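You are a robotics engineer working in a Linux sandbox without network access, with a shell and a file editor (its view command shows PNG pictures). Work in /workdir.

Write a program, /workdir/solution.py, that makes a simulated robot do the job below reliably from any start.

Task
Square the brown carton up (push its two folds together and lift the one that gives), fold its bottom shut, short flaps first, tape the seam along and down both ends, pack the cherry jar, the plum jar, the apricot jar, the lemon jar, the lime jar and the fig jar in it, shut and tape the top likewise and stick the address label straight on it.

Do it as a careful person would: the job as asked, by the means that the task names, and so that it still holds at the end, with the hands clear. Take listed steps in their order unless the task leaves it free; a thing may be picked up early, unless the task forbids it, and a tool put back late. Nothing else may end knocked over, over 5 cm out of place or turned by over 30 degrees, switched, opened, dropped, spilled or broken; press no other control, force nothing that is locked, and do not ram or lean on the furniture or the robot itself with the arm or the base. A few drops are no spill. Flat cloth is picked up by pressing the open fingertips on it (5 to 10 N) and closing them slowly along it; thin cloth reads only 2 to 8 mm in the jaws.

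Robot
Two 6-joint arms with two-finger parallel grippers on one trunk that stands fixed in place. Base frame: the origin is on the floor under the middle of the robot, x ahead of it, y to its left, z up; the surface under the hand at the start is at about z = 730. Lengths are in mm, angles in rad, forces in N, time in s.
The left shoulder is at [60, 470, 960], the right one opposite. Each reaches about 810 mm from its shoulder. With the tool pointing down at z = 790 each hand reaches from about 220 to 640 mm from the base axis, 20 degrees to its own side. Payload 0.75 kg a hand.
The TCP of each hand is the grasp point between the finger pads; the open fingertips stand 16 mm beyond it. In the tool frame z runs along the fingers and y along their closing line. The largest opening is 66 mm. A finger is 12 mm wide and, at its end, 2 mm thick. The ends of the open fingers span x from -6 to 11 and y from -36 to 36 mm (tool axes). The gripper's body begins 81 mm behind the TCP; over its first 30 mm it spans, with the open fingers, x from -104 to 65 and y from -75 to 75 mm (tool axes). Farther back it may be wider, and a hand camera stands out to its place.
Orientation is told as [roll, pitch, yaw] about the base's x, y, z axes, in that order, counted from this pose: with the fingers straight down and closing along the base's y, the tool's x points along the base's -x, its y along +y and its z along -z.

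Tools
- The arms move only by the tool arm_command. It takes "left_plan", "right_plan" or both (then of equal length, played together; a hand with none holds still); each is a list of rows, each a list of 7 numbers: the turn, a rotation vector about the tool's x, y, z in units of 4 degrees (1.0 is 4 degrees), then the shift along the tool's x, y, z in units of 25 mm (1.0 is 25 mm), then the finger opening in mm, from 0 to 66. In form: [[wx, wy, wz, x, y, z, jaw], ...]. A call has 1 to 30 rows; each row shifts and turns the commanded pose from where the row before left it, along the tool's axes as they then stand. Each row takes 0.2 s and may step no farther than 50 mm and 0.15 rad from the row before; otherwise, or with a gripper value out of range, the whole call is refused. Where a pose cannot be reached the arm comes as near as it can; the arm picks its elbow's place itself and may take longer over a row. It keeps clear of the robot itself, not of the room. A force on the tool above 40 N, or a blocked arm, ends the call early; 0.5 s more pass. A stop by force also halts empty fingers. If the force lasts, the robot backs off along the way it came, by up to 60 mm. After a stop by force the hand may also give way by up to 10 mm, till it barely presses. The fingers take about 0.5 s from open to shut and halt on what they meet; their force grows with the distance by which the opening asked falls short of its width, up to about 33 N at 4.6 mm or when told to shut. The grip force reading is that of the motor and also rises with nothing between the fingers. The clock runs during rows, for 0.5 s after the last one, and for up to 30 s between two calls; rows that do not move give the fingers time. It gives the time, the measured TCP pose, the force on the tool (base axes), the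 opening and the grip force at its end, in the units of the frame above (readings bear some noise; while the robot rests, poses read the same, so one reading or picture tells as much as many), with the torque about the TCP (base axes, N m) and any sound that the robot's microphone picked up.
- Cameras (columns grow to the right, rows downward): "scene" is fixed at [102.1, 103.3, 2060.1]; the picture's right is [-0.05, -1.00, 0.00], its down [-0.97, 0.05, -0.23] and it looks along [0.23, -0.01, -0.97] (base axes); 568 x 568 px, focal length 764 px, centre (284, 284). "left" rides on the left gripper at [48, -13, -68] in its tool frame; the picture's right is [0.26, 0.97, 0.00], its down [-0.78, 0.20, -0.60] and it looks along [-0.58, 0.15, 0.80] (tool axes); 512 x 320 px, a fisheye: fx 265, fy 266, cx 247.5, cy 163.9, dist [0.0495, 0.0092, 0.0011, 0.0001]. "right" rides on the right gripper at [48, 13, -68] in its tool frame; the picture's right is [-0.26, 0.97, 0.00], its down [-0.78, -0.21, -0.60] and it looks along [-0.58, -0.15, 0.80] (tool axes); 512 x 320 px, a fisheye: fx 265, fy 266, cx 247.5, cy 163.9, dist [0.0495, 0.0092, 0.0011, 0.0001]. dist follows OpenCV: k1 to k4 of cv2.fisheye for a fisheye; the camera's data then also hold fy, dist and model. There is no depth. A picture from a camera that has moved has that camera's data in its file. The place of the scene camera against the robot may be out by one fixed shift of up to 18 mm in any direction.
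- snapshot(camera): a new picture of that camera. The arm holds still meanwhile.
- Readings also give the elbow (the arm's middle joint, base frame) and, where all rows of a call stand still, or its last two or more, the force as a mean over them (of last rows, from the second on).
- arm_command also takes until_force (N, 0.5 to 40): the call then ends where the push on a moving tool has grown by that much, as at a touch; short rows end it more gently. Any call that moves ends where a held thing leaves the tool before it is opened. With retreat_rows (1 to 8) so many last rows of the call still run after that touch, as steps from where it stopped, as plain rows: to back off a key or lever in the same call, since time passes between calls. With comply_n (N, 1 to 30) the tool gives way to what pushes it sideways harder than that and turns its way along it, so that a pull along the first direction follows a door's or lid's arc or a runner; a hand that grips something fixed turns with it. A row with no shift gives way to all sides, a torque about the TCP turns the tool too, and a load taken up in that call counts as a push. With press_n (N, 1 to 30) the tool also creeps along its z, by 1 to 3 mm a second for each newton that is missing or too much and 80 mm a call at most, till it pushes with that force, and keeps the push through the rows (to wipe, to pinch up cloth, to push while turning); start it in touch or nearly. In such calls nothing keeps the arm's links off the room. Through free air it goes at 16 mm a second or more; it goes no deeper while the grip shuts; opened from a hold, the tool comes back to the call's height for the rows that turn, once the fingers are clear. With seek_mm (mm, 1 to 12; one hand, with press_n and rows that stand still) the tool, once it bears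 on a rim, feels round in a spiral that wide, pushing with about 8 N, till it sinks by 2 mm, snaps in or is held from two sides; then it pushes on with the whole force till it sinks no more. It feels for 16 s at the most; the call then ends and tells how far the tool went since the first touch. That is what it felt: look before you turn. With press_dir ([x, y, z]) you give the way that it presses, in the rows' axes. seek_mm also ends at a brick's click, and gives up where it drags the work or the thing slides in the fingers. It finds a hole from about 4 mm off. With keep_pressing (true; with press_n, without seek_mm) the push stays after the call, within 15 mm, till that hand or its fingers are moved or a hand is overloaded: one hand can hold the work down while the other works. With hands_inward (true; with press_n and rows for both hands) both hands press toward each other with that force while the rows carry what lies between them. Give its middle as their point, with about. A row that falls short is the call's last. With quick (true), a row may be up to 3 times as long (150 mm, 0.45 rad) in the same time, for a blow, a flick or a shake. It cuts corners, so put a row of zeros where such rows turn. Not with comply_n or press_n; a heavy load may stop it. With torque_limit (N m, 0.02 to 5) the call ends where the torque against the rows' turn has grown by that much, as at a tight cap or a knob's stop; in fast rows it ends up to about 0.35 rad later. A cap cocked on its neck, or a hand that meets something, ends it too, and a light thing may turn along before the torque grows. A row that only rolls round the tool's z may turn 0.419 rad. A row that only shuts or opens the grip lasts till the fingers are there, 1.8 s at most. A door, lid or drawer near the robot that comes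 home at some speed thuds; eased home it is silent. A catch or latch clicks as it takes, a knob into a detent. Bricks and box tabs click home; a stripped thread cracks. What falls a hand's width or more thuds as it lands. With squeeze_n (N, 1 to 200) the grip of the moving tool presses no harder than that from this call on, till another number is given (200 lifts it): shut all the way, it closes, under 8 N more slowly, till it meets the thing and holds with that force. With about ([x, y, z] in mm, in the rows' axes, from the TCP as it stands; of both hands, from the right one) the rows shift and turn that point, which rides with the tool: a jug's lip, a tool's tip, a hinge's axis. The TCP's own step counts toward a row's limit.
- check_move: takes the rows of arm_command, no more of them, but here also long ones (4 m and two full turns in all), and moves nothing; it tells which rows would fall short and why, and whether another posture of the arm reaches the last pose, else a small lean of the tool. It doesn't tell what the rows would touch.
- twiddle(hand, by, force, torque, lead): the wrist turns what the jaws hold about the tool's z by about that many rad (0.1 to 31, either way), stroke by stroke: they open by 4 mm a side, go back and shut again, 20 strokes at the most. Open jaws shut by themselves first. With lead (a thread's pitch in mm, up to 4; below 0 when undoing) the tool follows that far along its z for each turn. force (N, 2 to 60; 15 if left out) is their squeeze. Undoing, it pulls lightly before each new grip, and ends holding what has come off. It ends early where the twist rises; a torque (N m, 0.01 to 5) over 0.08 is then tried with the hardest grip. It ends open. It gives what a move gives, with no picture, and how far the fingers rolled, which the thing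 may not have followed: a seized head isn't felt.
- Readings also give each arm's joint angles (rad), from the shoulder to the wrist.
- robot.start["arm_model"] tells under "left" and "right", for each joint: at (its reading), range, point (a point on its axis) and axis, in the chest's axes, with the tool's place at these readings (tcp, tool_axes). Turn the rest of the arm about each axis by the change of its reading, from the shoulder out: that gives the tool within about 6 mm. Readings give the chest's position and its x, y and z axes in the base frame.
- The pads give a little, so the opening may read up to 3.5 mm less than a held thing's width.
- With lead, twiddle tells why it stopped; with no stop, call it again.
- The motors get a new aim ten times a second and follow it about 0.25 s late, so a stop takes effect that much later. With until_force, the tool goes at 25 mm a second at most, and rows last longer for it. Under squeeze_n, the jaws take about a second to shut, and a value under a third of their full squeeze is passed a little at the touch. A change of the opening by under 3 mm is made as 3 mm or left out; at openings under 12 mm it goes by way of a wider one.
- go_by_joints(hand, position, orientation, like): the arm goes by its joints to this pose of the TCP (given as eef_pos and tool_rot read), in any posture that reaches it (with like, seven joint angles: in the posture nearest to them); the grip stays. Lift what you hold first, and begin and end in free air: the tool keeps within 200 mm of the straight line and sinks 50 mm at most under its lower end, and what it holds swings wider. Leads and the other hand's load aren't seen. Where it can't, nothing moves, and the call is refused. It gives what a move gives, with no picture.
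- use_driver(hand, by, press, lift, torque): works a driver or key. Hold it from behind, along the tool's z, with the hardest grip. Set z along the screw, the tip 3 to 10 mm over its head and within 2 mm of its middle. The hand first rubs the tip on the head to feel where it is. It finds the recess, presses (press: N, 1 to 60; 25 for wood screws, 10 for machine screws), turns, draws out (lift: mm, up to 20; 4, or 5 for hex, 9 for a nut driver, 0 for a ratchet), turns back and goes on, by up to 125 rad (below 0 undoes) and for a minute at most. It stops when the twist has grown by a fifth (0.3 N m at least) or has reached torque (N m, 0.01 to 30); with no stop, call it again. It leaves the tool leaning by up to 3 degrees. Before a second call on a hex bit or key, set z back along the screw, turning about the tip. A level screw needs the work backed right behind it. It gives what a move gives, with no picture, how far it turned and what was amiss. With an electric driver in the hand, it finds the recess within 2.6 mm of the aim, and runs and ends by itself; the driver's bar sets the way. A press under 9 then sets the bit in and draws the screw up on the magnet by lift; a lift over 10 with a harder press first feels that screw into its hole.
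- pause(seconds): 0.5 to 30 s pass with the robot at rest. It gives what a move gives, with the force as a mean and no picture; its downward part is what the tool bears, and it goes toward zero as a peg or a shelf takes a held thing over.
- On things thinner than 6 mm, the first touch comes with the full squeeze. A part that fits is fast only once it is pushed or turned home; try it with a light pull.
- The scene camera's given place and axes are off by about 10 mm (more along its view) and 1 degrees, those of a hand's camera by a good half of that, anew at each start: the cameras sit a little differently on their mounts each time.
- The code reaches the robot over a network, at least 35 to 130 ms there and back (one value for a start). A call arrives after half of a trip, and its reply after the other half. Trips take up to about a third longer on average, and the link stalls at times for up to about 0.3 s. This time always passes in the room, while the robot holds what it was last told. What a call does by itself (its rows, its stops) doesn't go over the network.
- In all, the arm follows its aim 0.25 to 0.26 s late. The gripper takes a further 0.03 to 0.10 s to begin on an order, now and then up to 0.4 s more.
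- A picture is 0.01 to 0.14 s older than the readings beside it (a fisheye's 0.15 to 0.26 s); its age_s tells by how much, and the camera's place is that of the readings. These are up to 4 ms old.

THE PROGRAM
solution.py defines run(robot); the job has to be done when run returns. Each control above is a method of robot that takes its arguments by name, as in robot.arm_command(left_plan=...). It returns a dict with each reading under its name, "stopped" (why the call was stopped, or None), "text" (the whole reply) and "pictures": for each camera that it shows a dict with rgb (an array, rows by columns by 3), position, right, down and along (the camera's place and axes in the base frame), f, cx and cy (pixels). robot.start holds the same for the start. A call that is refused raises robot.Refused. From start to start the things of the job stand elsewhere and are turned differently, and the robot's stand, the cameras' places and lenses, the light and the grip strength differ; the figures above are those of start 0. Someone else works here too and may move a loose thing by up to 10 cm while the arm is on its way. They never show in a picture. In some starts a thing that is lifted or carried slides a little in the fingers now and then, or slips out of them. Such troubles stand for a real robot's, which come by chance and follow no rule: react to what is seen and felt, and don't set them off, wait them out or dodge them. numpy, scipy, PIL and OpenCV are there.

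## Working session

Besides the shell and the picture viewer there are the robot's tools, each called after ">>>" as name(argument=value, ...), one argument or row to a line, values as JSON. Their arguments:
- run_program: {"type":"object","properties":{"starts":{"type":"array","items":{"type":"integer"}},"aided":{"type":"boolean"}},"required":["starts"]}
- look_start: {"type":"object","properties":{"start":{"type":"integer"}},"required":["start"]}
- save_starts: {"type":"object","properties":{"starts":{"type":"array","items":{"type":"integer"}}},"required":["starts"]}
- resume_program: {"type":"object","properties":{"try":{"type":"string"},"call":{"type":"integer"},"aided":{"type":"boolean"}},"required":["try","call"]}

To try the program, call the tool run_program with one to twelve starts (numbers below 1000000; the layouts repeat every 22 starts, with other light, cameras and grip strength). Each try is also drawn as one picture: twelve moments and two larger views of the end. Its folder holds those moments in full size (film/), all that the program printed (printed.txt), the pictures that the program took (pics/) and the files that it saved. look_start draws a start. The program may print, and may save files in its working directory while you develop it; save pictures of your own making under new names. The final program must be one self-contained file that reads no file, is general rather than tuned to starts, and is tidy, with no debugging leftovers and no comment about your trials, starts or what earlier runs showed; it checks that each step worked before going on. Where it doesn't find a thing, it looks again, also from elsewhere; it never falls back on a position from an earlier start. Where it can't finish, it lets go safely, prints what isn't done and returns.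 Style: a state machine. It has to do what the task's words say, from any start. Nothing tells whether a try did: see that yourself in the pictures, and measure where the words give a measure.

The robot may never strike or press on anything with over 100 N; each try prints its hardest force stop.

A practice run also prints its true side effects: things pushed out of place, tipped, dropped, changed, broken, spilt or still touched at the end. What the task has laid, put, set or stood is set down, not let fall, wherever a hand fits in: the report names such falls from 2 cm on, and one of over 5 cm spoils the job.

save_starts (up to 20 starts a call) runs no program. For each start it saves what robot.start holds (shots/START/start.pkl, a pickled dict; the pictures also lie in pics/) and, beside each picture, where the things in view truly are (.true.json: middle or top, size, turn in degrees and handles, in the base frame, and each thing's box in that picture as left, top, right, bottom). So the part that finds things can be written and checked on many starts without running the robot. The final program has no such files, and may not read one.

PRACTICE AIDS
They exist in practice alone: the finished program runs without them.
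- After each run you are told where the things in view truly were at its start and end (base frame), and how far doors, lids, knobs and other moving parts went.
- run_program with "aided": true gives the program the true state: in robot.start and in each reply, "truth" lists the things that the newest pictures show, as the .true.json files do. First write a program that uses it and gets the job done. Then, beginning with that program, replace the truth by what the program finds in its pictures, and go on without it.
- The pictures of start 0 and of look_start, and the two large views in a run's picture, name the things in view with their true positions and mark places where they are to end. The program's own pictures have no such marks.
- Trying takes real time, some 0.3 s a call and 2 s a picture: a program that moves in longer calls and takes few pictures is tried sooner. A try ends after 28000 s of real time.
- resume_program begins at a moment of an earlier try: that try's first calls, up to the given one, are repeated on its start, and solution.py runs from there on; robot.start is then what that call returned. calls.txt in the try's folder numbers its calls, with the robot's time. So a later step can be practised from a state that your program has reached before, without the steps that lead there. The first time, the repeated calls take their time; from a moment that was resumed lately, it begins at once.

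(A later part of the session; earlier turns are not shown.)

```bash
cd /workdir; cat src/d_carton.py src/e_gun.py; cat dev/harness.py; cat dev/mk.py
```

```text
# ---------------------------------------------------------------- the carton

LONG, SHORT, DEEP, FLAP, CARD = 210.0, 150.0, 112.0, 75.0, 3.0
SHORT_FLAPS, LONG_FLAPS = (0, 2), (1, 3)


class Lying:
    """The carton flat or on its side. Its frame is on the table under the lower long wall, x toward its top end."""

    parts = ()

    def __init__(self, x, y, yaw, opening):
        self.values, self.opening = vec(x, y, yaw, opening), opening
        self.T = pose([x, y, TABLE], turn(Z, yaw))
        self.slope = vec(0, -cos(opening), sin(opening)) * SHORT
        self.middle = self.T @ pose(self.slope / 2)

    def block(self):
        return Block(self.middle, [DEEP / 2 + FLAP, (LONG + abs(self.slope[1])) / 2, self.slope[2] / 2 + 8])


class Standing:
    """The carton on one end. Its frame is in the middle of the upper rim, x along the long walls.

    The upper flaps are numbered from +x round to the left; their angles count inward from upright.
    """

    def __init__(self, x, y, yaw, skew, *flaps, rim):
        self.values, self.yaw, self.skew, self.flaps, self.rim = vec(x, y, yaw, skew, *flaps), yaw, skew, vec(*flaps), rim
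        self.T = pose([x, y, rim], turn(Z, yaw))
        self.u, self.v, self.middle = self.T[:3, :3].T[0], self.T[:3, :3].T[1], self.T[:3, 3]

    def flap(self, i, angle=None):
        """A flap's frame: in the middle of its hinge, y out of its outer face and z toward its edge."""
        sign = 1 if i < 2 else -1
        if i in SHORT_FLAPS:
            place, outward = vec(sign * 106, 0, -4), sign * level(self.skew)
        else:
            place, outward = sign * 76 * level(90 + self.skew), sign * Y
        return self.T @ pose(place, aim(Z, outward) @ turn(X, self.flaps[i] if angle is None else angle))

    def folded(self, angles):
        return Standing(*self.values[:4], *[angles.get(i, a) for i, a in enumerate(self.flaps)], rim=self.rim)

    def block(self):
        out = FLAP * np.sin(np.radians(np.clip(-self.flaps, 0, 90)))
        top = self.rim + FLAP * max(map(cos, self.flaps))
        return Block(shifted(self.T, ((top + TABLE) / 2 - self.rim) * Z),
                     [108 + out[::2].max(), 78 + out[1::2].max(), (top - TABLE) / 2])

    @cached_property
    def parts(self):
        """Blocks that cover the walls and the upper flaps closely."""
        body = Block(shifted(self.T, (TABLE - self.rim) / 2 * Z), [108, 78, (self.rim - TABLE) / 2])
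        return [body] + [Block(self.flap(i) @ pose(FLAP / 2 * Z), [(SHORT, LONG)[i % 2] / 2, 2, FLAP / 2]) for i in range(4)]


# ---------------------------------------------------------------- the tape gun
# Its frame is in the roller's middle: x away from the handle, y to the side of the roll, z along the roller.


def gun_grip(droop):
    """The gun's pose in the tool's axes when it hangs so far from square to the fingers."""
    return pose(-4 * Z, turn(Y, -droop) @ turn(X, 180)) @ pose([182, -32, 0])


GUN_GRASP = inv(gun_grip(35))  # slanted, so that the gun's weight can turn it but little before its handle meets the hand
GUN_BALLS = np.array([[0, 0, 0, 28], [-20, 25, 0, 28], [-106, 58, 0, 58], [-200, 32, 0, 20], [-280, 32, 0, 20]], float)


def gun_load(grip):
    return np.column_stack([apply(grip, GUN_BALLS[:, :3]), GUN_BALLS[:, 3]])


GRIP_YIELD = 2.5  # degrees for each N m
BY_WALL, ON_TOP = 120.5, 14.5  # the roller's middle when it touches an end wall or the top


def roller_way(near, first, last, far=30):
    """The stages of taping: the roller's place along the seam and its height, the gun's slant, and the force on the roller.

    The roller would stick at the carton's edges, so at each of them it leaves the carton and lands anew.
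    """
    return {'to near end': [(-165, 40, near, 0, 0), (-130, -60, near, 0, 0)],
            'near end': [(-BY_WALL, -60, near, -6, 0), (-BY_WALL, -40, near, -6, 0), (-BY_WALL, 0, near, -6, 0)],
            'to top': [(-126, 14, near, 0, 0), (-116, 30, first, 0, 0), (-95, 24, first, 0, 0)],
            'first half': [(-95, ON_TOP, first, 0, 1), (-93, ON_TOP, first, 0, 6), (-70, ON_TOP, first, 0, 8),
                           (0, ON_TOP, (first + last) / 2, 0, 8)],
            'second half': [(112, ON_TOP, last, 0, 8)],
            'to far end': [(128, 14, (2 * last + far) / 3, 0, 0), (134, -2, far + 12, 0, 0), (130, -7, far, 0, 0)],
            'far end': [(BY_WALL, -7, far, 7, 0), (BY_WALL, -40, far, 7, 0), (BY_WALL, -62, far, 7, 0)],
            'cut': [(BY_WALL, -60, 56, 7, 0)],
            'away': [(150, -45, 50, 0, 0), (150, 70, 50, 0, 0)]}


# ---- dev only
import pickle, sys, types, base64, traceback
np.set_printoptions(precision=2, suppress=True, linewidth=170)
DRY = False
_M = types.ModuleType('sol'); sys.modules['sol'] = _M; _mod = Rig.__module__
for _n, _c in list(globals().items()):
    if isinstance(_c, type) and _c.__module__ == _mod and _n[0] != '_' and _n not in dir(__import__('builtins')): _c.__module__ = 'sol'; setattr(_M, _n, _c)
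_call = Rig.call
def _logged(self, name, **a):
    self.n = getattr(self, 'n', 0) + 1
    r = _call(self, name, **a)
    if 'truth' in r: self.truth = {t['name'].replace('brown carton ', ''): t for t in r['truth']}
    if 'time' in r: self.time = r['time']
    if 'left_force' in r: self.F = {s: r[s + '_force'] for s in SIDE}
    odd = [l[:150] for l in r['text'].split('\n') if l and not l.startswith(('left_', 'right_', 'chest', 'time', 'left joints allow', 'right joints allow', 'hardest press', 'stops so far'))]
    if odd and name not in ('snapshot', 'go_by_joints'): print('  note:', odd)
    return r
Rig.call = _logged
_pic = Rig.picture
def _picture(self, camera):
    p = _pic(self, camera)
    if not DRY:
        pickle.dump(dict(pic=p.__dict__.copy(), truth=getattr(self, 'truth', None), q={s: self[s].q for s in SIDE}, state=getattr(self, 'state', None), fix=getattr(self, 'fix', None),
                         expect=getattr(self, 'expected', None)), open(f'p_{self.n:03d}_{camera}.pkl', 'wb'))
    return p
Rig.picture = _picture
def _ints(v): return np.round(v).astype(int).tolist()
def true_tube(g):
    t = g.truth; th = getattr(g, 'th', 90.0)
    for k in ('left wall', 'right wall'):
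        if k in t: th = t[k]['now']
    if 'back wall' in t: th = 180 - t['back wall']['now']
    g.th = th; d = vec(-cos(th), sin(th), 0) * 75; u = 105 * X
    P = {'back wall': d, 'left wall': u, 'right wall': -u}
    for e, s in (('bottom', -1), ('top', 1)):
        P[f'front {e} flap'] = -d + Z * 56 * s; P[f'back {e} flap'] = d + Z * 56 * s
        P[f'left {e} flap'] = u + Z * 52 * s; P[f'right {e} flap'] = -u + Z * 52 * s
    A = [p for k, p in P.items() if k in t]; B = [t[k]['pivot'] if 'flap' in k else t[k]['centre'] for k in P if k in t]
    if 'inside' in t: A.append(-d + vec(0, 75, -50)); B.append(t['inside']['top'])
    if len(A) < 3: return None
    A = np.array(A); B = np.array(B, float); U, _, V = np.linalg.svd((B - B.mean(0)).T @ (A - A.mean(0)))
    R = U @ np.diag([1, 1, np.linalg.det(U @ V)]) @ V
    return g.fix @ pose(B.mean(0) - R @ A.mean(0), R), th, P
def true_carton(g, guess):
    r = true_tube(g)
    if r is None: return guess
    C, th, P = r
    if abs(C[2, 2]) < 0.7:
        p = apply(C, P['front top flap'] * (1, 1, 0)); L = Lying(p[0], p[1], heading(C[:3, 2]), th); L.tilt = C[2, :3]
        return L
    end = 'top' if C[2, 2] > 0 else 'bottom'; ref = guess.yaw if isinstance(guess, Standing) else 40
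    yaw = ref + wrap(heading(C[:3, 0]) - ref, 180); flaps = list(guess.flaps) if isinstance(guess, Standing) else [0] * 4
    for k, p in P.items():
        if end in k and k in g.truth: flaps[round((heading(C[:3, :3] @ (p * (1, 1, 0))) - yaw) / 90) % 4] = g.truth[k]['now']
    S = Standing(*C[:2, 3], yaw, wrap(heading(C[:3, :3] @ P['back wall']) - yaw - 90, 180), *flaps, rim=guess.rim if isinstance(guess, Standing) else C[2, 3] + 56); S.tilt = vec(*C[2, :2], C[2, 3] + 56)
    return S
def _show(c): return f"{type(c).__name__[0]}{_ints(c.values)}" + (f" t{np.round(c.tilt, 2).tolist()}" if hasattr(c, 'tilt') else '')
def _note(self, tag):
    g = self.rig; t = f"  [{getattr(g, 'time', 0):.0f}] {tag}"
    for s in SIDE:
        m = g[s]; A = m.at
        if np.abs(m.goal - PARK).max() > 0.06: t += f" {s[0].upper()} e{_ints(A[:3,3]-m.aimed[:3,3])} {apart(A,m.aimed)[1]:.0f}d F{_ints(g.F[s])} g{m.gap:.0f}"
    if not DRY and hasattr(g, 'fix') and self.carton is not None: t += ' ' + _show(true_carton(g, self.carton))
    if not DRY and len(g.loads['left']) and 'red tape gun' in g.truth and hasattr(self, 'gun_grip'):
        B = inv(true_carton(g, self.carton).T) @ true_gun(g, g['left'].at[:3, :3] @ self.gun_grip[:3, :3]); t += f" roller{_ints(B[:3, 3])} h{math.degrees(math.atan2(-B[2, 0], -B[0, 0])):.0f} ax{_ints(57 * B[[0, 2], 2])}"
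    if not DRY and not QUIET: print(t.replace(', ', ','))
Job.note = _note
_expect = Job.expect
def _expect2(self, c): _expect(self, c); self.rig.expected = (type(c).__name__, c.values, getattr(c, 'rim', None))
Job.expect = _expect2
def _true_look(self, park=True):
    g = self.rig
    if park: g.park()
    if DRY: return self.expect(self.carton or Lying(*DRY_FLAT))
    self.scene = g.picture('scene')
    if not hasattr(g, 'fix'):
        d = np.array([self.jars[k] - g.truth[k + ' jar']['centre'] for k in self.jars if k + ' jar' in g.truth]); g.fix = pose([*np.median(d, 0)[:2], 0]); print('  fix', g.fix[:2, 3], 'spread', d[:, :2].std(0))
    self.expect(true_carton(g, self.carton)); print(f"  [{g.time:.0f}] look {_show(self.carton)}".replace(', ', ','))
if not hasattr(Job, 'look') or TRUE_LOOK: Job.look = _true_look
def _dump(job, state):
    g = job.rig; keep = g.robot, g.reading; g.robot = g.reading = None
    sc = job.__dict__.pop('scene', None); job.scene = sc if state in ('make_room', 'pack') else None; pickle.dump((job, state), open(f'ck_{g.n:03d}_{state}.pkl', 'wb')); g.robot, g.reading = keep; job.scene = sc
def run(robot):
    if RESUME:
        job, state = pickle.loads(base64.b64decode(RESUME)); job.rig.robot = robot; job.rig.reading = robot.start
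        for a in job.rig.arms.values(): a.read(robot.start); a.__dict__.setdefault('bearing', np.zeros(3))
        state = FIRST or state; job.__dict__.setdefault('packed', {})
        if job.scene is None and state in ('draw_near', 'pack', 'make_room'): job.look()
    else: job, state = Job(robot), 'survey'
    last = None; count = 0
    while state not in ('end', STOP):
        job.rig.state = state; print(f"{state} @{getattr(job.rig, 'n', 0)}"); count = count + 1 if state == last else 0; last = state
        if count > 14: break
        try: state = getattr(job, state)()
        except Trouble as e:
            print('TROUBLE', e, [f.lineno for f in traceback.extract_tb(sys.exc_info()[2])][1:]); job.note('at'); 
            if not DRY: job.rig.picture('scene')
            break
        if not DRY: _dump(job, state)
def true_gun(g, guess):
    t = g.truth.get('red tape gun')
    if not t: return None
    c = np.array(t['centre']); h = np.array(t['handles'][0]); yaw = math.radians(t['yaw'])
    def res(w):
        R = guess @ spin(w)
        return [*(R @ vec(-93.4, -18.3, 0) - (h - c)), 100 * (math.acos(np.clip(R[2, 2], -1, 1)) - math.radians(t['tilt'])), 100 * (R[1, 0] * math.cos(yaw) - R[0, 0] * math.sin(yaw)), *(w * (300 if len(g.loads['left']) else 0.5, 0.5, 0.5))]
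    R = guess @ spin(least_squares(res, np.full(3, 1e-3)).x)
    return g.fix @ pose(c + R @ vec(141.5, -50.5, 0), R)
def _find_gun(self, close=False):
    g = self.rig
    if DRY: return pose([550, 459, 755])
    if not close:
        g.begin(56, left=[[pose([450, 520, 1000], turn(Z, 150) @ DOWN)]]); g.picture('scene')
    g.picture('left'); G = true_gun(g, np.eye(3)); print('  gun', _ints(G[:3, 3]), round(heading(G[:3, 0]))); return G
def _feel_gun(self):
    g = self.rig; A = g['left'].at
    if DRY: H = pose(0 * Z, turn(Y, -8)) @ inv(GUN_GRASP)
    else:
        g.loads['left'] = gun_load(inv(GUN_GRASP)); g.picture('left'); H = inv(A) @ true_gun(g, A[:3, :3] @ inv(GUN_GRASP)[:3, :3]); print('  grip', _ints(H[:3, 3]), _ints(np.degrees(rotvec(H[:3, :3] @ GUN_GRASP[:3, :3]))))
    self.gun_grip = H; g.loads['left'] = gun_load(H)
if not hasattr(Job, 'find_gun') or TRUE_LOOK: Job.find_gun = _find_gun; Job.feel_gun = _feel_gun
_travel = Traveller.travel
def _tr(self, jaw=None, **goals):
    _travel(self, jaw, **goals)
    for s in goals:
        if np.abs(self[s].q - self[s].goal).max() > 0.1: print('  OFF', s, self[s].q, self[s].goal)
Traveller.travel = _tr
"""mk.py [from=RUN:state[:k]] [first=state] [stop=state] [quiet] [see] [extra files] -> solution.py"""
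import sys, glob, base64, os, py_compile
os.chdir('/workdir'); o = dict(a.split('=') for a in sys.argv[1:] if '=' in a); extra = [a for a in sys.argv[1:] if a.endswith('.py')]
src = ''.join(open(f).read() for f in sorted(glob.glob('src/[a-y]_*.py')))
resume = None
if 'from' in o:
    run, state, *k = o['from'].split(':'); d = sorted(glob.glob(f'runs/{run}*'))[-1]
    f = sorted(glob.glob(f'{d}/ck_*_{state}.pkl'))[int(k[0]) if k else 0]; resume = base64.b64encode(open(f, 'rb').read()).decode()
    n = int(os.path.basename(f).split('_')[1]); print('resume', os.path.basename(d), n, open(d + '/calls.txt').read().split('\n')[n - 1])
src += f"\nRESUME = {resume!r}\nFIRST = {o.get('first')!r}\nSTOP = {o.get('stop')!r}\nQUIET = {'quiet' in sys.argv}\nTRUE_LOOK = {'see' not in sys.argv}\n"
src += open('dev/harness.py').read() + ''.join(open(f).read() for f in extra)
open('solution.py', 'w').write(src); py_compile.compile('solution.py', doraise=True)
```

```bash
cd /workdir; sed -n 1,300p src/f_job.py
```

```text
# ---------------------------------------------------------------- the job

SURVEY = {'left': [(0.3, 0.7, 0.8, 0.1, 1.8, -1.3), (0.6, 0.9, 0.6, 1.0, 1.6, 0.7), (0.8, 0.1, 2.1, 1.5, 0.5, 0.0),
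                   (1.1, 0.3, 1.7, -0.2, 0.6, -0.9), (1.4, 0.8, 0.8, -0.6, 1.6, 0.2)],
          'right': [(1.5, 0.8, 0.9, -1.1, 1.7, -1.4), (1.3, 0.5, 1.4, -0.6, 1.8, 0.1), (1.0, -0.1, 2.3, -1.0, 0.5, -0.7),
                    (0.6, 0.0, 2.0, 1.1, 0.5, 0.0), (0.4, 0.5, 1.2, 0.2, 1.6, -1.2)]}
FLAT_PLACE = pose([392, 195, TABLE], turn(Z, -12))  # where both arms can square the carton
FOLD_PLACE = (350, 115, 48)  # x, y and yaw at which both arms can fold the flaps of the standing carton
TAPE_PLACE = (345, 60, 27)
FLIP_PLACE = (385, 90, 12)
PACK_PLACE = (335, 10, 45)
TOP_TAPE_PLACE = (378, 0, 33)
FLAT_HALF = vec(DEEP / 2 + FLAP, (LONG + SHORT) / 2, 0)


def near_place(p, *places):
    """Whether a jar at p stands too near to the standing carton at one of the places."""
    offsets = [np.abs((p - (x, y, 0)) @ turn(Z, yaw))[:2] for x, y, yaw in places]
    return any(np.linalg.norm(np.maximum(offset - (LONG / 2, SHORT / 2), 0)) < 52 for offset in offsets)


def in_the_way(p, flat):
    """Whether a jar at p stands where the carton or the hands will have to be, with the flat carton's middle at flat."""
    for t in (0, 0.3, 0.6, 1):
        a, b, _ = apply(inv(blend(flat, FLAT_PLACE, t)), p)
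        if abs(a) < 152 and abs(b) < 201 or abs(a) < 50 and abs(b) < 275:
            return True
    return near_place(p, FOLD_PLACE, TAPE_PLACE, FLIP_PLACE, PACK_PLACE)


JAR_IN_HAND = vec(2, 0, 4)
# Places in the carton: along, across and the floor's height; then the hand's heading and lean that keep it off the walls.
SLOTS = [(0, 29, 3, 232, -6), (0, -29, 3, 52, -6), (64, 33, 7, 224, -14), (64, -33, 7, 136, -14), (-64, 33, 7, -44, -14), (-64, -33, 7, 44, -14)]


def jar_hold(lid, yaw, lean):
    """The pose in which a hand holds a jar by its top, leaning toward the heading yaw."""
    R = aim(leaning(level(yaw), lean), level(yaw + 90))
    return pose(lid - 9 * Z - R @ JAR_IN_HAND, R)


class Job:
    tries = 0

    def __init__(self, robot):
        self.rig, self.jars, self.packed, self.carton = Traveller(robot), {}, {}, None

    def survey(self):
        rig = self.rig
        for side in SIDE:
            rig.go_by_joints(side, PARK)
        pictures = [rig.picture('scene')]
        for left, right in zip(SURVEY['left'], SURVEY['right']):
            rig.travel(66, left=vec(*left), right=vec(*right))
            pictures += [rig.picture(side) for side in SIDE]
        rig.park()
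        self.jars = calibrate(rig, pictures)
        for arm in rig.arms.values():
            arm.goal = arm.goal + arm.offset
        self.look()
        return 'make_room'

    # ------------------------------------------------------------ handling jars

    def find_jar(self, name, side):
        """Where a jar is now, as the hand's camera sees it or, failing that, the scene camera."""
        for camera in (side, 'scene'):
            if camera == 'scene':
                self.rig.park()
            picture = self.rig.picture(camera)
            lid = trace_lid(picture, self.jars[name])
            if lid and lid_name(lid[1]) == name:
                return lid[0]
            found = [p for other, p in find_lids(picture) if other == name]
            if found:
                return min(found, key=lambda p: np.linalg.norm(p - self.jars[name]))
        raise Trouble(f'the {name} jar is not to be seen')

    def free_spots(self):
        return bare_spots(self.scene)

    def is_clear(self, path, name):
        """Whether the open hand keeps off the standing carton and off all jars but the named one."""
        points, radii = np.array([apply(T, HAND_BALLS[:, :3]) for T in path]), HAND_BALLS[:, 3]
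        for other, p in self.jars.items():
            beside, above = np.linalg.norm((points - p)[..., :2], axis=-1) - JAR_RADIUS, points[..., 2] - p[2]
            if other != name and np.min(np.hypot(np.maximum(beside, 0), np.maximum(above, 0)) - radii) < 5:
                return False
        return all(np.min(part.distance(points) - radii) > 4 for part in self.carton.parts)

    def jar_paths(self, name, lid, lean):
        """The ways down to a jar's place with the hand leaning so."""
        holds = [jar_hold(lid, yaw, lean) for yaw in range(0, 360, 15)]
        paths = [[shifted(backed(T, 40), 55 * Z), shifted(backed(T, 40), 25 * Z), backed(T, 30), T] for T in holds]
        return [path for path in paths if self.is_clear(path, name)]

    def follow_jars(self):
        """Note where the scene camera sees a jar that is no longer in its old place."""
        for name, p in find_lids(self.scene):
            if name in self.jars and np.linalg.norm(p - self.jars[name]) > 12 and not trace_lid(self.scene, self.jars[name]):
                self.jars[name] = p

    def take_jar(self, name, side, lean):
        rig = self.rig
        rig.park(other(side))
        for _ in range(3):
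            path, = rig.begin(66, **{side: self.jar_paths(name, self.jars[name], lean)})
            rig.move(**{side: path[1]}, mm=20)
            shift = self.find_jar(name, side) - self.jars[name]
            self.jars[name] = self.jars[name] + shift
            if np.linalg.norm(shift) < 12 and apart(rig[side].aimed, path[1])[0] < 1:
                break
        else:
            raise Trouble(f'the {name} jar is not where it was seen')
        path = [shifted(T, shift) for T in path]
        rig.move(**{side: path[2:]}, mm=16, hold=1)
        self.note('at jar')
        rig.grip(side, 0, hold=2)
        rig.loads[side] = [[0, 0, 17, 30]]
        rig.move(**{side: path[-2::-1]}, mm=20)
        self.note('lifted')
        if rig[side].gap < 38:
            raise Trouble(f'the {name} jar is not in the hand')

    def set_jar(self, side, path, jaw):
        rig = self.rig
        rig.move(**{side: path[1:-1]}, mm=20)
        rig.settle(side, within=2.5)
        rig.move(**{side: path[-1]}, mm=12, hold=1)
        self.note('jar down')
        held = rig[side].gap > 38
        rig.grip(side, jaw, hold=1)
        rig.loads[side] = ()
        rig.move(**{side: path[-2::-1]}, mm=22)
        if not held:
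            raise Trouble('the jar has slipped out of the hand')

    def move_jar(self, name, suits):
        """Stand a jar on the nearest free spot that suits and that a hand can take it to; False if there is none."""
        rig = self.rig
        holds = [(side, lean) for lean in (12, 28, -28, 42) for side in ('right', 'left')
                 if rig.can(side, self.jar_paths(name, self.jars[name], lean))]
        for spot in sorted(self.free_spots() if holds else [], key=lambda p: np.linalg.norm(p - self.jars[name])):
            if all(np.linalg.norm(spot - p) > 70 for other, p in self.jars.items() if other != name) and suits(spot):
                for side, lean in holds:
                    paths = self.jar_paths(name, spot, lean)
                    if rig.can(side, paths):
                        self.take_jar(name, side, lean)
                        self.set_jar(side, *rig.begin(**{side: paths}), jaw=62)
                        self.jars[name] = spot
                        return True
        return False

    def make_room(self):
        """Stand the jars that are in the way to one side."""
        flat = self.carton.middle
        for name in sorted((name for name, p in self.jars.items() if in_the_way(p, flat)), key=lambda name: self.jars[name][1]):
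            if self.move_jar(name, lambda spot: not in_the_way(spot, flat)):
                return 'make_room'
        self.look()
        return 'slide'

    # ------------------------------------------------------------ setting the carton up

    def slide(self):
        """If the flat carton lies far off, push it nearer with two fingertips astride a corner."""
        rig, flat = self.rig, self.carton.middle
        way = (FLAT_PLACE - flat)[:3, 3] * (1, 1, 0)
        if np.linalg.norm(way) < (110 if way[0] > 0 else 90):
            return 'square'
        corner = max((vec(a, b, 0) for a in (-1, 1) for b in (-1, 1)), key=lambda c: -way @ flat[:3, :3] @ (c * FLAT_HALF))
        inward = -unit(flat[:3, :3] @ corner)
        touch = apply(flat, corner * FLAT_HALF) * (1, 1, 0) + TABLE * Z + 28 * inward
        side = 'left' if touch[1] > 0 else 'right'
        start = tip(touch, aim(-Z, cross(Z, inward)))
        path = [shifted(start, 55 * Z - 22 * inward), shifted(start, -22 * inward), start, shifted(start, 0.8 * way)]
        path, = rig.begin(66, **{side: either_roll(path)})
        rig.move(**{side: shifted(path[1], 6 * Z)}, mm=15, hold=1)
        depth, = rig.touch_down(side)
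        rig.move(**{side: [shifted(T, (8 - depth) * Z) for T in path[2:]]}, mm=12)
        self.note('pushed')
        rig.move(**{side: shifted(path[-1], 55 * Z - 15 * inward)}, mm=20)
        self.expect(Lying(*(self.carton.values + (*(0.8 * way[:2]), 0, 0))))
        self.look()
        return 'make_room'

    def square(self):
        """Push the folds together, follow the one that rises, and bend the walls well past square so that they stay.

        The flat carton buckles only if it is pushed between its two layers. So each hand stands on the table,
        leaning such that one corner of a fingertip is as high as the middle of its fold.
        """
        rig, found, G = self.rig, self.carton.T, FLAT_PLACE @ pose(-40 * Y)
        gap = (13, 16, 10)[self.tries % 3]
        corners = vec(6, 0, 16), vec(0, gap / 2 + 2, 16)

        def hands(way, opening, squeeze, left_lean, right_lean, roll=90, left_up=0, right_up=150, lift=0):
            wall, F, R = vec(0, -cos(opening), sin(opening)), blend(found, G, way), blend(found, G, max(way, 0.3))[:3, :3]
            points = (106 - squeeze) * Y + left_up * wall + (2.5 + lift) * Z, (squeeze - 105) * Y + right_up * wall + (gap + 4) * sin(28) * Z
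            axes = R @ turn(X, -left_lean) @ turn(Z, roll) @ DOWN, R @ turn(X, right_lean) @ DOWN
            return [pose(apply(F, p) - A @ corner, A) for p, A, corner in zip(points, axes, (corners[0] * (roll / 90, 1, 1), corners[1]))]

        stages = [(0, 0, -17, 11, 28), (0, 0, -9, 11, 28), (0, 0, 4, 11, 28), (0, 3, 3, 11, 28, 90, 0, 150, 1), (0, 15, 3, 11, 28, 90, 0, 150, 3),
                  (0, 30, 3, 11, 30, 90, 0, 148, 5), (0.5, 55, 3, 15, 38, 90, 0, 146, 6), (1, 75, 3, 26, 45, 90, 0, 143, 6),
                  (1, 80, -3, 36, 45, 30, 25, 141), (1, 84, -2, 50, 45, 0, 40, 141), (1, 100, 0, 65, 45, 0, 55, 140),
                  (1, 120, 0, 70, 45, 0, 60, 140)]
        left, right = zip(*[hands(*stage) for stage in stages])
        rig.begin({'left': 0, 'right': gap}, left=[[shifted(left[0], 60 * Z), *left]], right=[[shifted(right[0], 60 * Z), *right]])
        rig.move(left=shifted(left[0], 6 * Z), right=shifted(right[0], 6 * Z), mm=15, hold=1)
        left, right = [[shifted(T, (7.2 - depth) * Z) for T in path] for path, depth in zip((left, right), rig.touch_down(*SIDE))]
        self.note('down')

        def span():
            return np.linalg.norm(apply(rig['left'].at, corners[0]) - apply(rig['right'].at, corners[1]))

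        def squeeze(force):
            return {side: -SIDE[side] * force * found[:3, 1] for side in SIDE}

        rig.move(left=[shifted(left[0], 3 * Z), left[1]], right=[shifted(right[0], 3 * Z), right[1]], mm=8, hold=1)
        rig.settle(*SIDE, within=0.8)
        self.note('near')
        rig.move(left=left[2], right=right[2], mm=5, hold=1)
        flat = span()
        self.note('touch')
        rig.move(left=[left[3]] * 4, right=[right[3]] * 4, push=squeeze(20), hold=2)
        self.note(f'squeezed {flat:.0f} {span():.0f}')
        rig.move(left=left[4:6], right=right[4:6], mm=7, push=squeeze(12), hold=1)
        self.note(f'30 {span():.0f}')
        rig.move(left=left[6:8], right=right[6:8], mm=9, deg=4, push=NO_PUSH)
        self.note('75')
        rig.move(left=left[8:10], right=right[8:10], mm=9, deg=7)
        self.note('84')
        rig.move(left=left[10:], right=right[10:], mm=9, deg=4)
        self.note('120')
        across = G[:3, 1]
        rig.move(left=[shifted(left[-1], 22 * across + 10 * Z), shifted(left[-1], 90 * across + 110 * Z)], mm=25)
        rig.move(right=shifted(right[-1], 30 * across - 35 * Z), mm=8, hold=15)
        self.note('135')
        rig.move(right=[shifted(right[-1], b * across + z * Z) for b, z in ((20, -5), (-10, 30), (-50, 70), (-100, 110))], mm=9)
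        self.expect(Lying(*G[:2, 3], heading(G[:3, 0]), 88))
        self.look()
        return 'stand'

    def stand(self):
        """Take the upper bottom flap and stand the carton on its top end."""
        rig, lying = self.rig, self.carton
        start, yaw = lying.middle[:3, 3], lying.values[2]

        def hand(t):
            a = 90 * t
            middle = start + (FOLD_PLACE - start) * t * t
            middle[2] = TABLE + 76 * cos(a) + 131 * sin(a) + 22 * min(1, 3 * t)
            tube = pose(middle, turn(Z, yaw + (FOLD_PLACE[2] - 90 - yaw) * t * t) @ turn(Y, a))
            pitch = turn(Y, 19 - 17 * t)
            return tube @ pose([-113, lying.slope[1] / 2, 74.5], aim(pitch @ level(-8), pitch @ Z))

        path = [hand(t) for t in np.linspace(0, 1, 13)]
        path[0], path[1] = shifted(path[0], 13 * Z), shifted(path[1], 5 * Z)
        rig.begin(45, left=[[backed(path[0], 45), *path]])
        rig.move(left=path[0], mm=15, hold=1)
        self.pinch('left')
        rig.move(left=path[1:], mm=18, deg=4)
        self.note('turned')
        rig.move(left=shifted(path[-1], -24 * Z), mm=8, hold=1)
        self.note('set')
        rig.grip('left', 45, hold=1)
        rig.move(left=shifted(path[-1], 30 * Z) @ pose(0 * Z, turn(X, -18)), mm=20)
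        self.expect(Standing(*FOLD_PLACE, 0, 0, 0, 0, 0, rim=TABLE + FLAP + DEEP))
        self.look()
        return 'crease'

    def pinch(self, side):
        self.rig.grip(side, 0, hold=2)
        self.note('pinched')

    def expect(self, carton):
        self.carton = carton
        self.rig.blocks['carton'] = carton.block()

    # ------------------------------------------------------------ folding an end shut

    def crease(self):
        """Bend each short flap in between the long ones, where it keeps the carton square."""
        rig = self.rig
        for i in SHORT_FLAPS:
            carton = self.carton
            if carton.flaps[i] > 12:
                continue
            placed = Standing(*self.fold_place(), carton.skew / 2, *carton.flaps, rim=carton.rim)
            flaps = [carton.flap(i)] + [placed.flap(i, a) for a in (carton.flaps[i], 16, 32, 48, 35, 21)]
            path = [flap @ pose(60 * Z, DOWN) for flap in flaps]
            path, = rig.begin(40, left=either_roll([backed(path[0], 55), *path, backed(path[-1], 55)]))
            rig.move(left=path[1], mm=20, hold=1)
            self.pinch('left')
            rig.move(left=path[2:-1], mm=12, deg=4)
            rig.grip('left', 40, hold=1)
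            rig.move(left=path[-1], mm=25)
            self.expect(placed.folded({i: 20}))
```

```bash
cd /workdir; sed -n 300,610p src/f_job.py; cat dev/env.py dev/scan.py dev/x7.py dev/dry.py
```

```text
            self.expect(placed.folded({i: 20}))
            self.look()
        return 'fold_short'

    def fingertip(self, i, angle, lean, along=0.0):
        """The pose in which shut fingers bear on the outside of a flap that is at this angle."""
        inward = -self.carton.flap(i, 0)[:3, 1]
        return tip(apply(self.carton.flap(i, angle), [along, 0, 53 if i in SHORT_FLAPS else 48]), aim(leaning(inward, lean), cross(Z, inward)))

    def push_pair(self, flaps, last, rest, leans):
        """Push two opposite flaps in at once, so that the carton stays put, and let them come back gently to their rest."""
        rig, paths = self.rig, {}
        for side, i in zip(SIDE, flaps):
            inward, back = np.linspace(self.carton.flaps[i] - 25, last, 10), np.linspace(last, rest - 22, 5)
            path = [self.fingertip(i, a, np.interp(a, (70, last), leans)) for a in (*inward, *back)]
            paths[side] = [shifted(path[0], 50 * Z), *path, shifted(path[-1], 80 * Z)]
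        rig.begin(0, **{side: [path] for side, path in paths.items()})
        for part, mm, hold in ((slice(1, 2), 20, 0), (slice(2, 11), 10, 15), (slice(11, 16), 7, 0), (slice(16, 17), 25, 0)):
            rig.move(**{side: path[part] for side, path in paths.items()}, mm=mm, hold=hold)
            self.note('pair')
        self.expect(self.carton.folded(dict.fromkeys(flaps, rest)))
        self.look()

    def fold_short(self):
        """Bend the short flaps as far as they go, so that they stay nearly level."""
        self.push_pair(SHORT_FLAPS, 150, 82, (45, 30))
        return 'fold_long'

    def roll_flap(self, i, angle):
        """The right hand's pose as it holds a long flap by its near end."""
        end = 1 if i == 1 else -1
        return self.carton.flap(i, angle) @ pose([-88 * end, 0, 56], aim(leaning(end * X, 65), -end * Y))

    def fold_long(self):
        """Roll the first long flap in while the other hand keeps the far short flap out of its way."""
        rig, carton = self.rig, self.carton
        roll = [self.roll_flap(3, a) for a in np.linspace(carton.flaps[3], 55, 5)] + [self.roll_flap(3, 72)]
        hold = [self.fingertip(0, a, lean, -10) for a, lean in ((60, 40), (100, 35))]
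        rig.begin(40, right=[[backed(roll[0], 60), *roll]])
        rig.move(right=roll[0], mm=15, hold=1)
        self.pinch('right')
        rig.begin(0, left=[[shifted(hold[0], 70 * Z), *hold]])
        rig.move(left=hold, mm=15, hold=1)
        self.note('held')
        rig.move(right=roll[1:-1], mm=8, deg=3.5)
        self.note('55')
        rig.move(left=[shifted(hold[1], 25 * carton.u + 30 * Z), shifted(hold[1], 30 * carton.u + 30 * carton.v + 120 * Z)], mm=20)
        rig.park('left')
        rig.move(right=[roll[-1], self.roll_flap(3, 50)], mm=8, deg=4)
        self.expect(Standing(*self.tape_place(), carton.skew, 85, carton.flaps[1], 85, 31, rim=carton.rim))
        rig.move(right=[self.roll_flap(3, 50), self.roll_flap(3, 43)], mm=12, deg=3, hold=1)
        rig.grip('right', 25, hold=1)
        rig.move(right=backed(rig['right'].aimed, 60), mm=20)
        self.look()
        return 'fold_last'

    def fold_place(self):
        return FOLD_PLACE if self.carton.rim > 880 else PACK_PLACE

    def tape_place(self):
        return TAPE_PLACE if self.carton.rim > 880 else TOP_TAPE_PLACE

    def fold_last(self):
        rig, carton = self.rig, self.carton
        roll = [self.roll_flap(1, a) for a in (*np.linspace(carton.flaps[1], 72, 6), 38)]
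        roll, = rig.begin(40, right=either_roll([backed(roll[0], 60), *roll, backed(roll[-1], 60)]))
        rig.move(right=roll[1], mm=15, hold=1)
        self.pinch('right')
        rig.move(right=roll[2:-1], mm=8, deg=4)
        rig.grip('right', 25, hold=1)
        rig.move(right=roll[-1], mm=20)
        self.expect(carton.folded({1: 31}))
        self.look()
        return 'press_long'

    def press_long(self):
        self.push_pair(LONG_FLAPS, 98, 51, (45, 50))
        return 'fetch_gun'

    # ------------------------------------------------------------ taping

    def gun_path(self, gun):
        """From a view over the roll down to the handle; a little askew where the wrist would be at its end."""
        for askew in (0, 4, -4, 8, -8, 12, -12):
            grasp = gun @ GUN_GRASP @ pose(0 * Z, turn(Z, askew))
            path = [shifted(grasp, 100 * gun[:3, 0] + 150 * Z), shifted(grasp, 100 * Z), shifted(grasp, 45 * Z), grasp]
            if self.rig.can('left', [path], 0.06):
                return path
        raise Trouble('the tape gun is out of reach')

    def fetch_gun(self):
        rig = self.rig
        gun = self.find_gun()
        for _ in range(3):
            rig.begin(56, left=[self.gun_path(gun)])
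            gun, last = self.find_gun(close=True), gun
            if apart(gun, last)[0] < 25:
                break
        path = self.gun_path(gun)
        grasp = path[-1]
        rig.begin(left=[path[1:]])
        rig.move(left=path[2:], mm=16, hold=1)
        self.pinch('left')
        self.gun_home = grasp
        rig.move(left=shifted(grasp, 190 * Z), mm=15, hold=1)
        self.feel_gun()
        return 'aim_gun'

    def bar(self, u, v, height):
        """The pose in which the right fingers lie across the top of the carton."""
        return self.carton.T @ tip([u, v, 8 + height], aim(leaning(Y, 62), X))

    def aim_gun(self):
        way, tilt = self.tape_way()
        self.rig.begin(left=[[self.roller(stage, tilt)[0] for part in way.values() for stage in part]])
        self.feel_gun()
        self.note('aimed')
        return 'hold_shut'

    def hold_shut(self):
        rig = self.rig
        path = [self.bar(50, 38, 85), self.bar(50, 38, 55), self.bar(50, 24, 0)]
        rig.begin(30, right=[path])
        rig.move(right=path[1], mm=20)
        rig.move(right=path[2], mm=8, push=-10 * Z)
        rig.move(right=[path[2]] * 3, push=-22 * Z, hold=1)
        self.note('held')
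        return 'tape'

    def roller(self, stage, tilt):
        """The left hand's pose and its push at a stage of the roller's way; the gun yields a little in the grip."""
        u, height, slant, along, up = stage
        force, back = vec(along, 0, up), -vec(cos(slant), 0, sin(slant))
        gun = pose([u, 0, height], turn(X, tilt) @ aim(Y, cross(Y, back)))
        hand = gun @ inv(self.gun_grip)
        torque = cross(gun[:3, 3] - hand[:3, 3], force)[1] / 1000
        return self.carton.T @ about(hand[:3, 3], Y, -GRIP_YIELD * torque) @ hand, -self.carton.T[:3, :3] @ force

    def tape_way(self):
        """The first of the roller's ways, with the gun's tilt, that keeps the wrist well bent; or the best of them."""
        options = []
        for tilt in (0, 2, -2, 4, -4):
            for slants in ((97, 92, 80), (103, 100, 90), (93, 75, 62)):
                way = roller_way(*slants)
                path = [self.roller(stage, tilt)[0] for part in way.values() for stage in part]
                options.append((max([self.rig.ease('left', q, path) for q in postures('left', path[0])], default=-1), way, tilt))
                if options[-1][0] > 0.1:
                    return options[-1][1:]
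        return max(options, key=lambda option: option[0])[1:]

    def roll(self, stages, tilt, mm=7):
        for stage in stages:
            hand, push = self.roller(stage, tilt)
            self.rig.move(left=between(self.rig['left'].aimed, hand, 4), push=push, mm=mm, deg=4)
            self.note(str(stage[:2]))

    def tape(self):
        rig = self.rig
        self.look(park=False)
        self.feel_gun()
        way, tilt = self.tape_way()
        rig.begin(left=[[self.roller(stage, tilt)[0] for part in way.values() for stage in part]])
        rig['left'].bearing = self.gun_grip[:3, 3]
        for part, stages in way.items():
            if part == 'second half':
                rig.move(right=self.bar(50, 24, 18), mm=10, push=NO_PUSH)
                rig.move(right=[self.bar(50, -50, 18), self.bar(0, -50, 18)], mm=20)
                rig.move(right=self.bar(0, -50, 0), mm=6, push=-22 * Z, hold=1)
            free = not any(stages[-1][3:])
            self.roll(stages, tilt, 16 if free else 7)
            if free:
                rig.settle('left')
        rig['left'].bearing = np.zeros(3)
        rig.move(right=self.bar(0, -50, 70), mm=15, push=NO_PUSH)
        rig.park('right')
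        self.look(park=False)
        return 'return_gun'

    def return_gun(self):
        rig, home = self.rig, self.gun_home
        rig.begin(left=[[shifted(home, 190 * Z), shifted(home, 150 * Z)]])
        rig.move(left=shifted(home, 2 * Z), mm=12, hold=1)
        self.note('down')
        rig.grip('left', 56, hold=1)
        rig.loads['left'] = ()
        rig.move(left=shifted(home, 110 * Z), mm=25)
        self.look()
        return 'flip' if self.carton.rim > 880 else 'fetch_label'

    # ------------------------------------------------------------ turning the carton over and packing it

    def stroke(self, side, quarter):
        """A hand's poses as it comes to a long wall, gives the carton a quarter turn toward itself and leaves it.

        The fingertips have a hold on the card only while they are nearly square to it.
        """
        s, start = SIDE[side], self.carton.values[:3]
        grip = vec(45, 0, -46) if quarter else vec(6, 0, 22)

        def hand(t, lift, half=78):
            a = 90 * (quarter + t)
            x, y, yaw = start + min(a / 90, 1) * (FLIP_PLACE - start)
            height = TABLE + 106 * sin(a) + (131 * cos(a) if a < 90 else -59 * cos(a))
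            tube = pose([x, y, height + lift], turn(Z, yaw)) @ pose(-30 * sin(a) * X, turn(Y, -a))
            return tube @ pose(grip, turn(Y, 90 * (quarter + 1))) @ tip(half * s * Y, aim(leaning(-s * Y, 90 - 7 * t), s * X))

        return [hand(0, 50, 115), hand(0, 0, 98), hand(0, 0), hand(0, 20), *[hand(t, 25) for t in np.linspace(0.125, 1, 8)],
                hand(1, -2), hand(1, 2, 98), hand(1, 50, 115)]

    def flip(self):
        """Press the long walls between both hands and turn the carton over, a quarter turn at a time."""
        rig = self.rig
        for quarter in (0, 1):
            left, right = rig.begin(48, **{side: [self.stroke(side, quarter)] for side in SIDE})
            squeeze = {side: 14 * path[2][:3, 2] for side, path in zip(SIDE, (left, right))}
            rig.move(left=left[1], right=right[1], mm=20)
            rig.move(left=left[2], right=right[2], mm=6)
            rig.move(left=[left[2]] * 3, right=[right[2]] * 3, push=squeeze, hold=1)
            self.note('squeezed')
            rig.move(left=left[3:8], right=right[3:8], mm=10, deg=5)
            self.note('turning')
            rig.move(left=left[8:12], right=right[8:12], mm=10, deg=5)
            self.note('turned')
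            rig.move(left=left[12], right=right[12], mm=6, hold=1)
            self.note('down')
            rig.move(left=left[13], right=right[13], mm=6, push=NO_PUSH)
            rig.move(left=left[14], right=right[14], mm=20)
            self.note('off')
        self.expect(Standing(*FLIP_PLACE, 0, 0, 0, 0, 0, rim=TABLE + CARD + DEEP))
        self.look()
        return 'draw_near'

    def draw_near(self):
        """Take the carton by a long flap and draw it to where both hands reach into it."""
        rig, carton = self.rig, self.carton
        self.follow_jars()
        places = np.linspace(carton.values[:3], PACK_PLACE, 3)
        for name, p in self.jars.items():
            if near_place(p, *places) and self.move_jar(name, lambda spot: not near_place(spot, *places)):
                self.look()
                return 'draw_near'
        placed = Standing(*PACK_PLACE, 0, *carton.flaps, rim=carton.rim)
        path = [flap @ pose(60 * Z, DOWN) for flap in (carton.flap(1), placed.flap(1))]
        path, = rig.begin(40, left=either_roll([backed(path[0], 55), *path, backed(path[-1], 55)]))
        rig.move(left=path[1], mm=20, hold=1)
        self.pinch('left')
        rig.move(left=path[2], mm=12, deg=4, hold=1)
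        rig.grip('left', 40, hold=1)
        rig.move(left=path[3], mm=25)
        self.expect(placed)
        self.look()
        return 'spread'

    def spread(self):
        """Bend the top flaps outward, two opposite ones at a time, to make way for the hands."""
        rig = self.rig
        for flaps in (LONG_FLAPS, SHORT_FLAPS):
            carton, paths = self.carton, {}
            for side, i in zip(SIDE, flaps):
                outward = carton.flap(i, 0)[:3, 1]
                R = aim(leaning(-outward, 20), cross(Z, outward))
                angles = *np.linspace(carton.flaps[i] + 25, -90, 9), -65, -45, -28
                path = [tip(apply(carton.flap(i, a), np.interp(a, (-50, 25), (50, 64)) * Z), R) for a in angles]
                paths[side] = [[shifted(path[0], 50 * Z), *path, shifted(path[-1], 50 * Z)]]
            left, right = rig.begin(60, **paths)
            for part, mm, hold in ((slice(1, 2), 20, 0), (slice(2, 6), 9, 0), (slice(6, 10), 9, 3), (slice(10, 13), 9, 0), (slice(13, 14), 25, 0)):
                rig.move(left=left[part], right=right[part], mm=mm, hold=hold)
                self.note('spread')
            self.expect(carton.folded(dict.fromkeys(flaps, -44)))
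            self.look()
        return 'pack'

    def slot_paths(self, side, slot):
        """The ways down to a place in the carton; the hand may come leaning, for more reach."""
        u, v, floor, yaw, lean = slot
        lid = apply(self.carton.T, [u, v, 0]) * (1, 1, 0) + (LID_LEVEL + floor + 1) * Z
        T, axis = jar_hold(lid, self.carton.yaw + yaw, lean), cross(lid - shoulder(side), Z)
        return [[shifted(about(lid, axis, tilt) @ T, 175 * Z), shifted(about(lid, axis, tilt / 3) @ T, 115 * Z), shifted(T, 60 * Z), T]
                for tilt in (0, 12, 24)]

    def way_to_pack(self, name, lid):
        """A hand and a free place in the carton for a jar that stands there, or None."""
        free = [slot for slot in SLOTS if slot not in self.packed.values()]
        for lean in sorted({slot[-1] for slot in free}, key=abs):
            paths = self.jar_paths(name, lid, lean)
            for side in (side for side in ('right', 'left') if self.rig.can(side, paths, 0.15)):
                for slot in free:
                    if slot[-1] == lean and self.rig.can(side, self.slot_paths(side, slot), 0.08):
                        return side, slot
        return None

    def pack(self):
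        name = next((name for name in JARS if name not in self.packed), None)
        if name is None:
            return 'fold_short'
        self.follow_jars()
        way = self.way_to_pack(name, self.jars[name])
        if way:
            side, slot = way
            self.take_jar(name, side, slot[-1])
            self.set_jar(side, *self.rig.begin(**{side: self.slot_paths(side, slot)}), jaw=55)
            self.packed[name] = slot
            del self.jars[name]
        elif not self.move_jar(name, lambda spot: self.way_to_pack(name, spot)):
            raise Trouble(f'the {name} jar is out of reach')
        self.look()
        return 'pack'
import sys, glob, pickle
exec(''.join(open(f).read() for f in sorted(glob.glob('/workdir/src/[a-y]_*.py'))))
np.set_printoptions(precision=2, suppress=True, linewidth=170)
class _R: start = pickle.load(open('/workdir/shots/0/start.pkl', 'rb'))
job = Job(_R); rig = job.rig
def best(side, paths):
    return max([rig.ease(side, q, p) for p in paths for q in postures(side, p[0])] + [-1])
def limits(side, path):
    q = postures(side, path[0]); 
    if not q: return 'far'
    q = q[0]; out = [q]
    for T in path[1:]:
        q = nearest_posture(side, T, q)
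        if q is None: return 'far'
        out.append(q)
    return np.min(out, 0), np.max(out, 0)
import types
M = types.ModuleType('sol'); sys.modules['sol'] = M; M.__dict__.update(globals())
def ck(run, state, k=0):
    global job, rig
    job, _ = pickle.load(open(sorted(glob.glob(f'/workdir/runs/{run}*/ck_*_{state}.pkl'))[k], 'rb')); rig = job.rig
    for a in rig.arms.values(): a.__dict__.setdefault('bearing', np.zeros(3))
def pic(f):
    d = pickle.load(open(f, 'rb')); p = Picture.__new__(Picture); p.__dict__.update(d['pic']); return p, d
exec(open('/workdir/dev/env.py').read())
class Done(Exception): pass
def scan(fn, carton):
    """eases of all begin() calls in fn"""
    log = []
    def begin(jaw=None, **choices):
        out = []
        for side, paths in choices.items():
            e = [(rig.ease(side, q, p), k, j) for k, p in enumerate(paths) for j, q in enumerate(postures(side, p[0]))] or [(-1, 0, 0)]
            v, k, j = max(e, key=lambda t: t[0] - 0.05 * t[2]); log.append(f'{side[0]}{v:.2f}' + ('f' if j else '')); out.append(paths[k])
        return out
    rig.begin = begin
    for n in ('move', 'grip', 'park', 'settle'): setattr(rig, n, lambda *a, **k: None)
    job.look = job.note = job.feel_gun = lambda *a, **k: None
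    job.carton = carton
    job.expect = lambda c: None
    fn(); return ' '.join(log)
def tape_ease(carton, droops=(33, 42)):
    job.carton = carton; out = []
    for d in droops:
        job.gun_grip = gun_grip(d); path = [job.roller(s, 0)[0] for part in roller_way(97, 92, 80).values() for s in part]
        out.append(max([rig.ease('left', q, path) for q in postures('left', path[0])] + [-1]))
    return ' '.join(f'{v:.2f}' for v in out)
def why(side, q, path):
    w = {}
    for A, B in zip(path[:1] + path, path):
        for T in between(A, B, steps(A, B, 40, 8)):
            last, q = q, nearest_posture(side, T, q)
            if q is None: return 'far'
            points, radii = arm_balls(side, q, rig.loads[side])
            d = {f'q{i}': min(q[i] - RANGE[i, 0], RANGE[i, 1] - q[i]) for i in range(6)}
            d['elbow'] = (60 + math.sin(q[0]) * math.sin(q[1] + ELBOW_BEND) * UPPER_ARM) / 100 if side == 'left' and q[0] > 0 else 1
            d['bend'] = 2 * wrist_bend(last, q)[0] - 0.1
            for k, b in zip(('stand', 'leaflet'), ROOM[1:]): d[k] = 0.1 + np.min(b.distance(points) - radii) / 100
            for k, v in d.items(): w[k] = min(w.get(k, 9), v)
    return ' '.join(f'{k}={v:.2f}' for k, v in w.items() if v < 0.3)

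_pack = Job.pack
def _p(self):
    g = self.rig
    r = _pack(self); C = inv(true_carton(g, self.carton).T)
    print('   jars', {k[:2]: _ints(apply(C @ g.fix, g.truth[k + ' jar']['centre'])) + [g.truth[k + ' jar']['tilt']] for k in self.packed if k + ' jar' in g.truth})
    return r
Job.pack = _p
"""dry run of solution.py on a kinematic stand-in"""
import sys, pickle, time
sys.path.insert(0, '/workdir/dev')
exec(compile(open('/workdir/solution.py').read(), 'solution.py', 'exec'))
from layouts import flat, true_things
DRY = True; st = int(sys.argv[1]) if len(sys.argv) > 1 else 0
c, yaw, a, b = flat(st); DRY_FLAT = (*(c + 75 * b), yaw, 2)
PLAY[:] = 0; SAG[:] = 0; STIFFNESS[:] = 1e9
class Fake:
    class Refused(Exception): pass
    def __init__(s):
        s.start = pickle.load(open(f'/workdir/shots/{st}/start.pkl', 'rb')); s.start.pop('truth', None); s.t = 0; s.q = {k: np.delete(s.start[k + '_joint angles'], 2) for k in SIDE}; s.jaw = {k: 66 for k in SIDE}; s.worst = {}
    def reply(s):
        r = dict(s.start, text='', stopped=None, time=s.t)
        for k in SIDE:
            T = forward(k, s.q[k]); R = T[:3, :3] @ DOWN
            r.update({k + '_eef_pos': T[:3, 3], k + '_joint angles': np.insert(s.q[k], 2, 0), k + '_finger_gap': s.jaw[k], k + '_tool_rot': [math.atan2(R[2, 1], R[2, 2]), -math.asin(np.clip(R[2, 0], -1, 1)), math.atan2(R[1, 0], R[0, 0])]})
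        return r
    def arm_command(s, **p):
        plans = {k: p[k + '_plan'] for k in SIDE if k + '_plan' in p}; n = len(next(iter(plans.values()))); s.t += 0.2 * n + 0.7
        for i in range(n):
            for k, rows in plans.items():
                r = rows[i]; q = nearest_posture(k, forward(k, s.q[k]) @ pose(np.array(r[3:6]) * 25, spin(np.radians(r[:3]) * 4)), s.q[k]); s.q[k] = q; s.jaw[k] = r[6]
                w = s.worst.setdefault(G.state, {}); w[k] = min(w.get(k, 9), margin(k, q)); pts, rad = arm_balls(k, q)
                w['room'] = min(w.get('room', 999), min((bl.distance(pts[2:]) - rad[2:] + (50 if j == 0 else 0)).min() for j, bl in enumerate(ROOM)))
            (p1, r1), (p2, r2) = [arm_balls(k, s.q[k]) for k in SIDE]; w['arms'] = min(w.get('arms', 999), (np.linalg.norm(p1[:, None] - p2, axis=-1) - r1[:, None] - r2).min()); w['t'] = s.t
        return s.reply()
    def go_by_joints(s, hand, like, **k): s.q[hand] = np.delete(like, 2); s.t += 2; print('   by joints', hand); return s.reply()
    def pause(s, seconds): s.t += seconds; return s.reply()
    def snapshot(s, camera): return s.reply()
def calibrate(rig, pictures): return {k: vec(*true_things(st)[k + ' jar']['centre'][:2], LID_LEVEL) for k in JARS if k + ' jar' in true_things(st)}
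_init = Job.__init__
def _i(self, robot):
    global G; _init(self, robot); G = self.rig
Job.__init__ = _i
exec(open('/workdir/dev/dry_stubs.py').read())
R = Fake(); t0 = time.time(); run(R)
for k, w in R.worst.items(): print(f'{k:12s}', ' '.join(f'{a}={b:.2f}' if a in SIDE else f'{a}={b:.0f}' for a, b in w.items()))
print('cpu %.1f' % (time.time() - t0))
```

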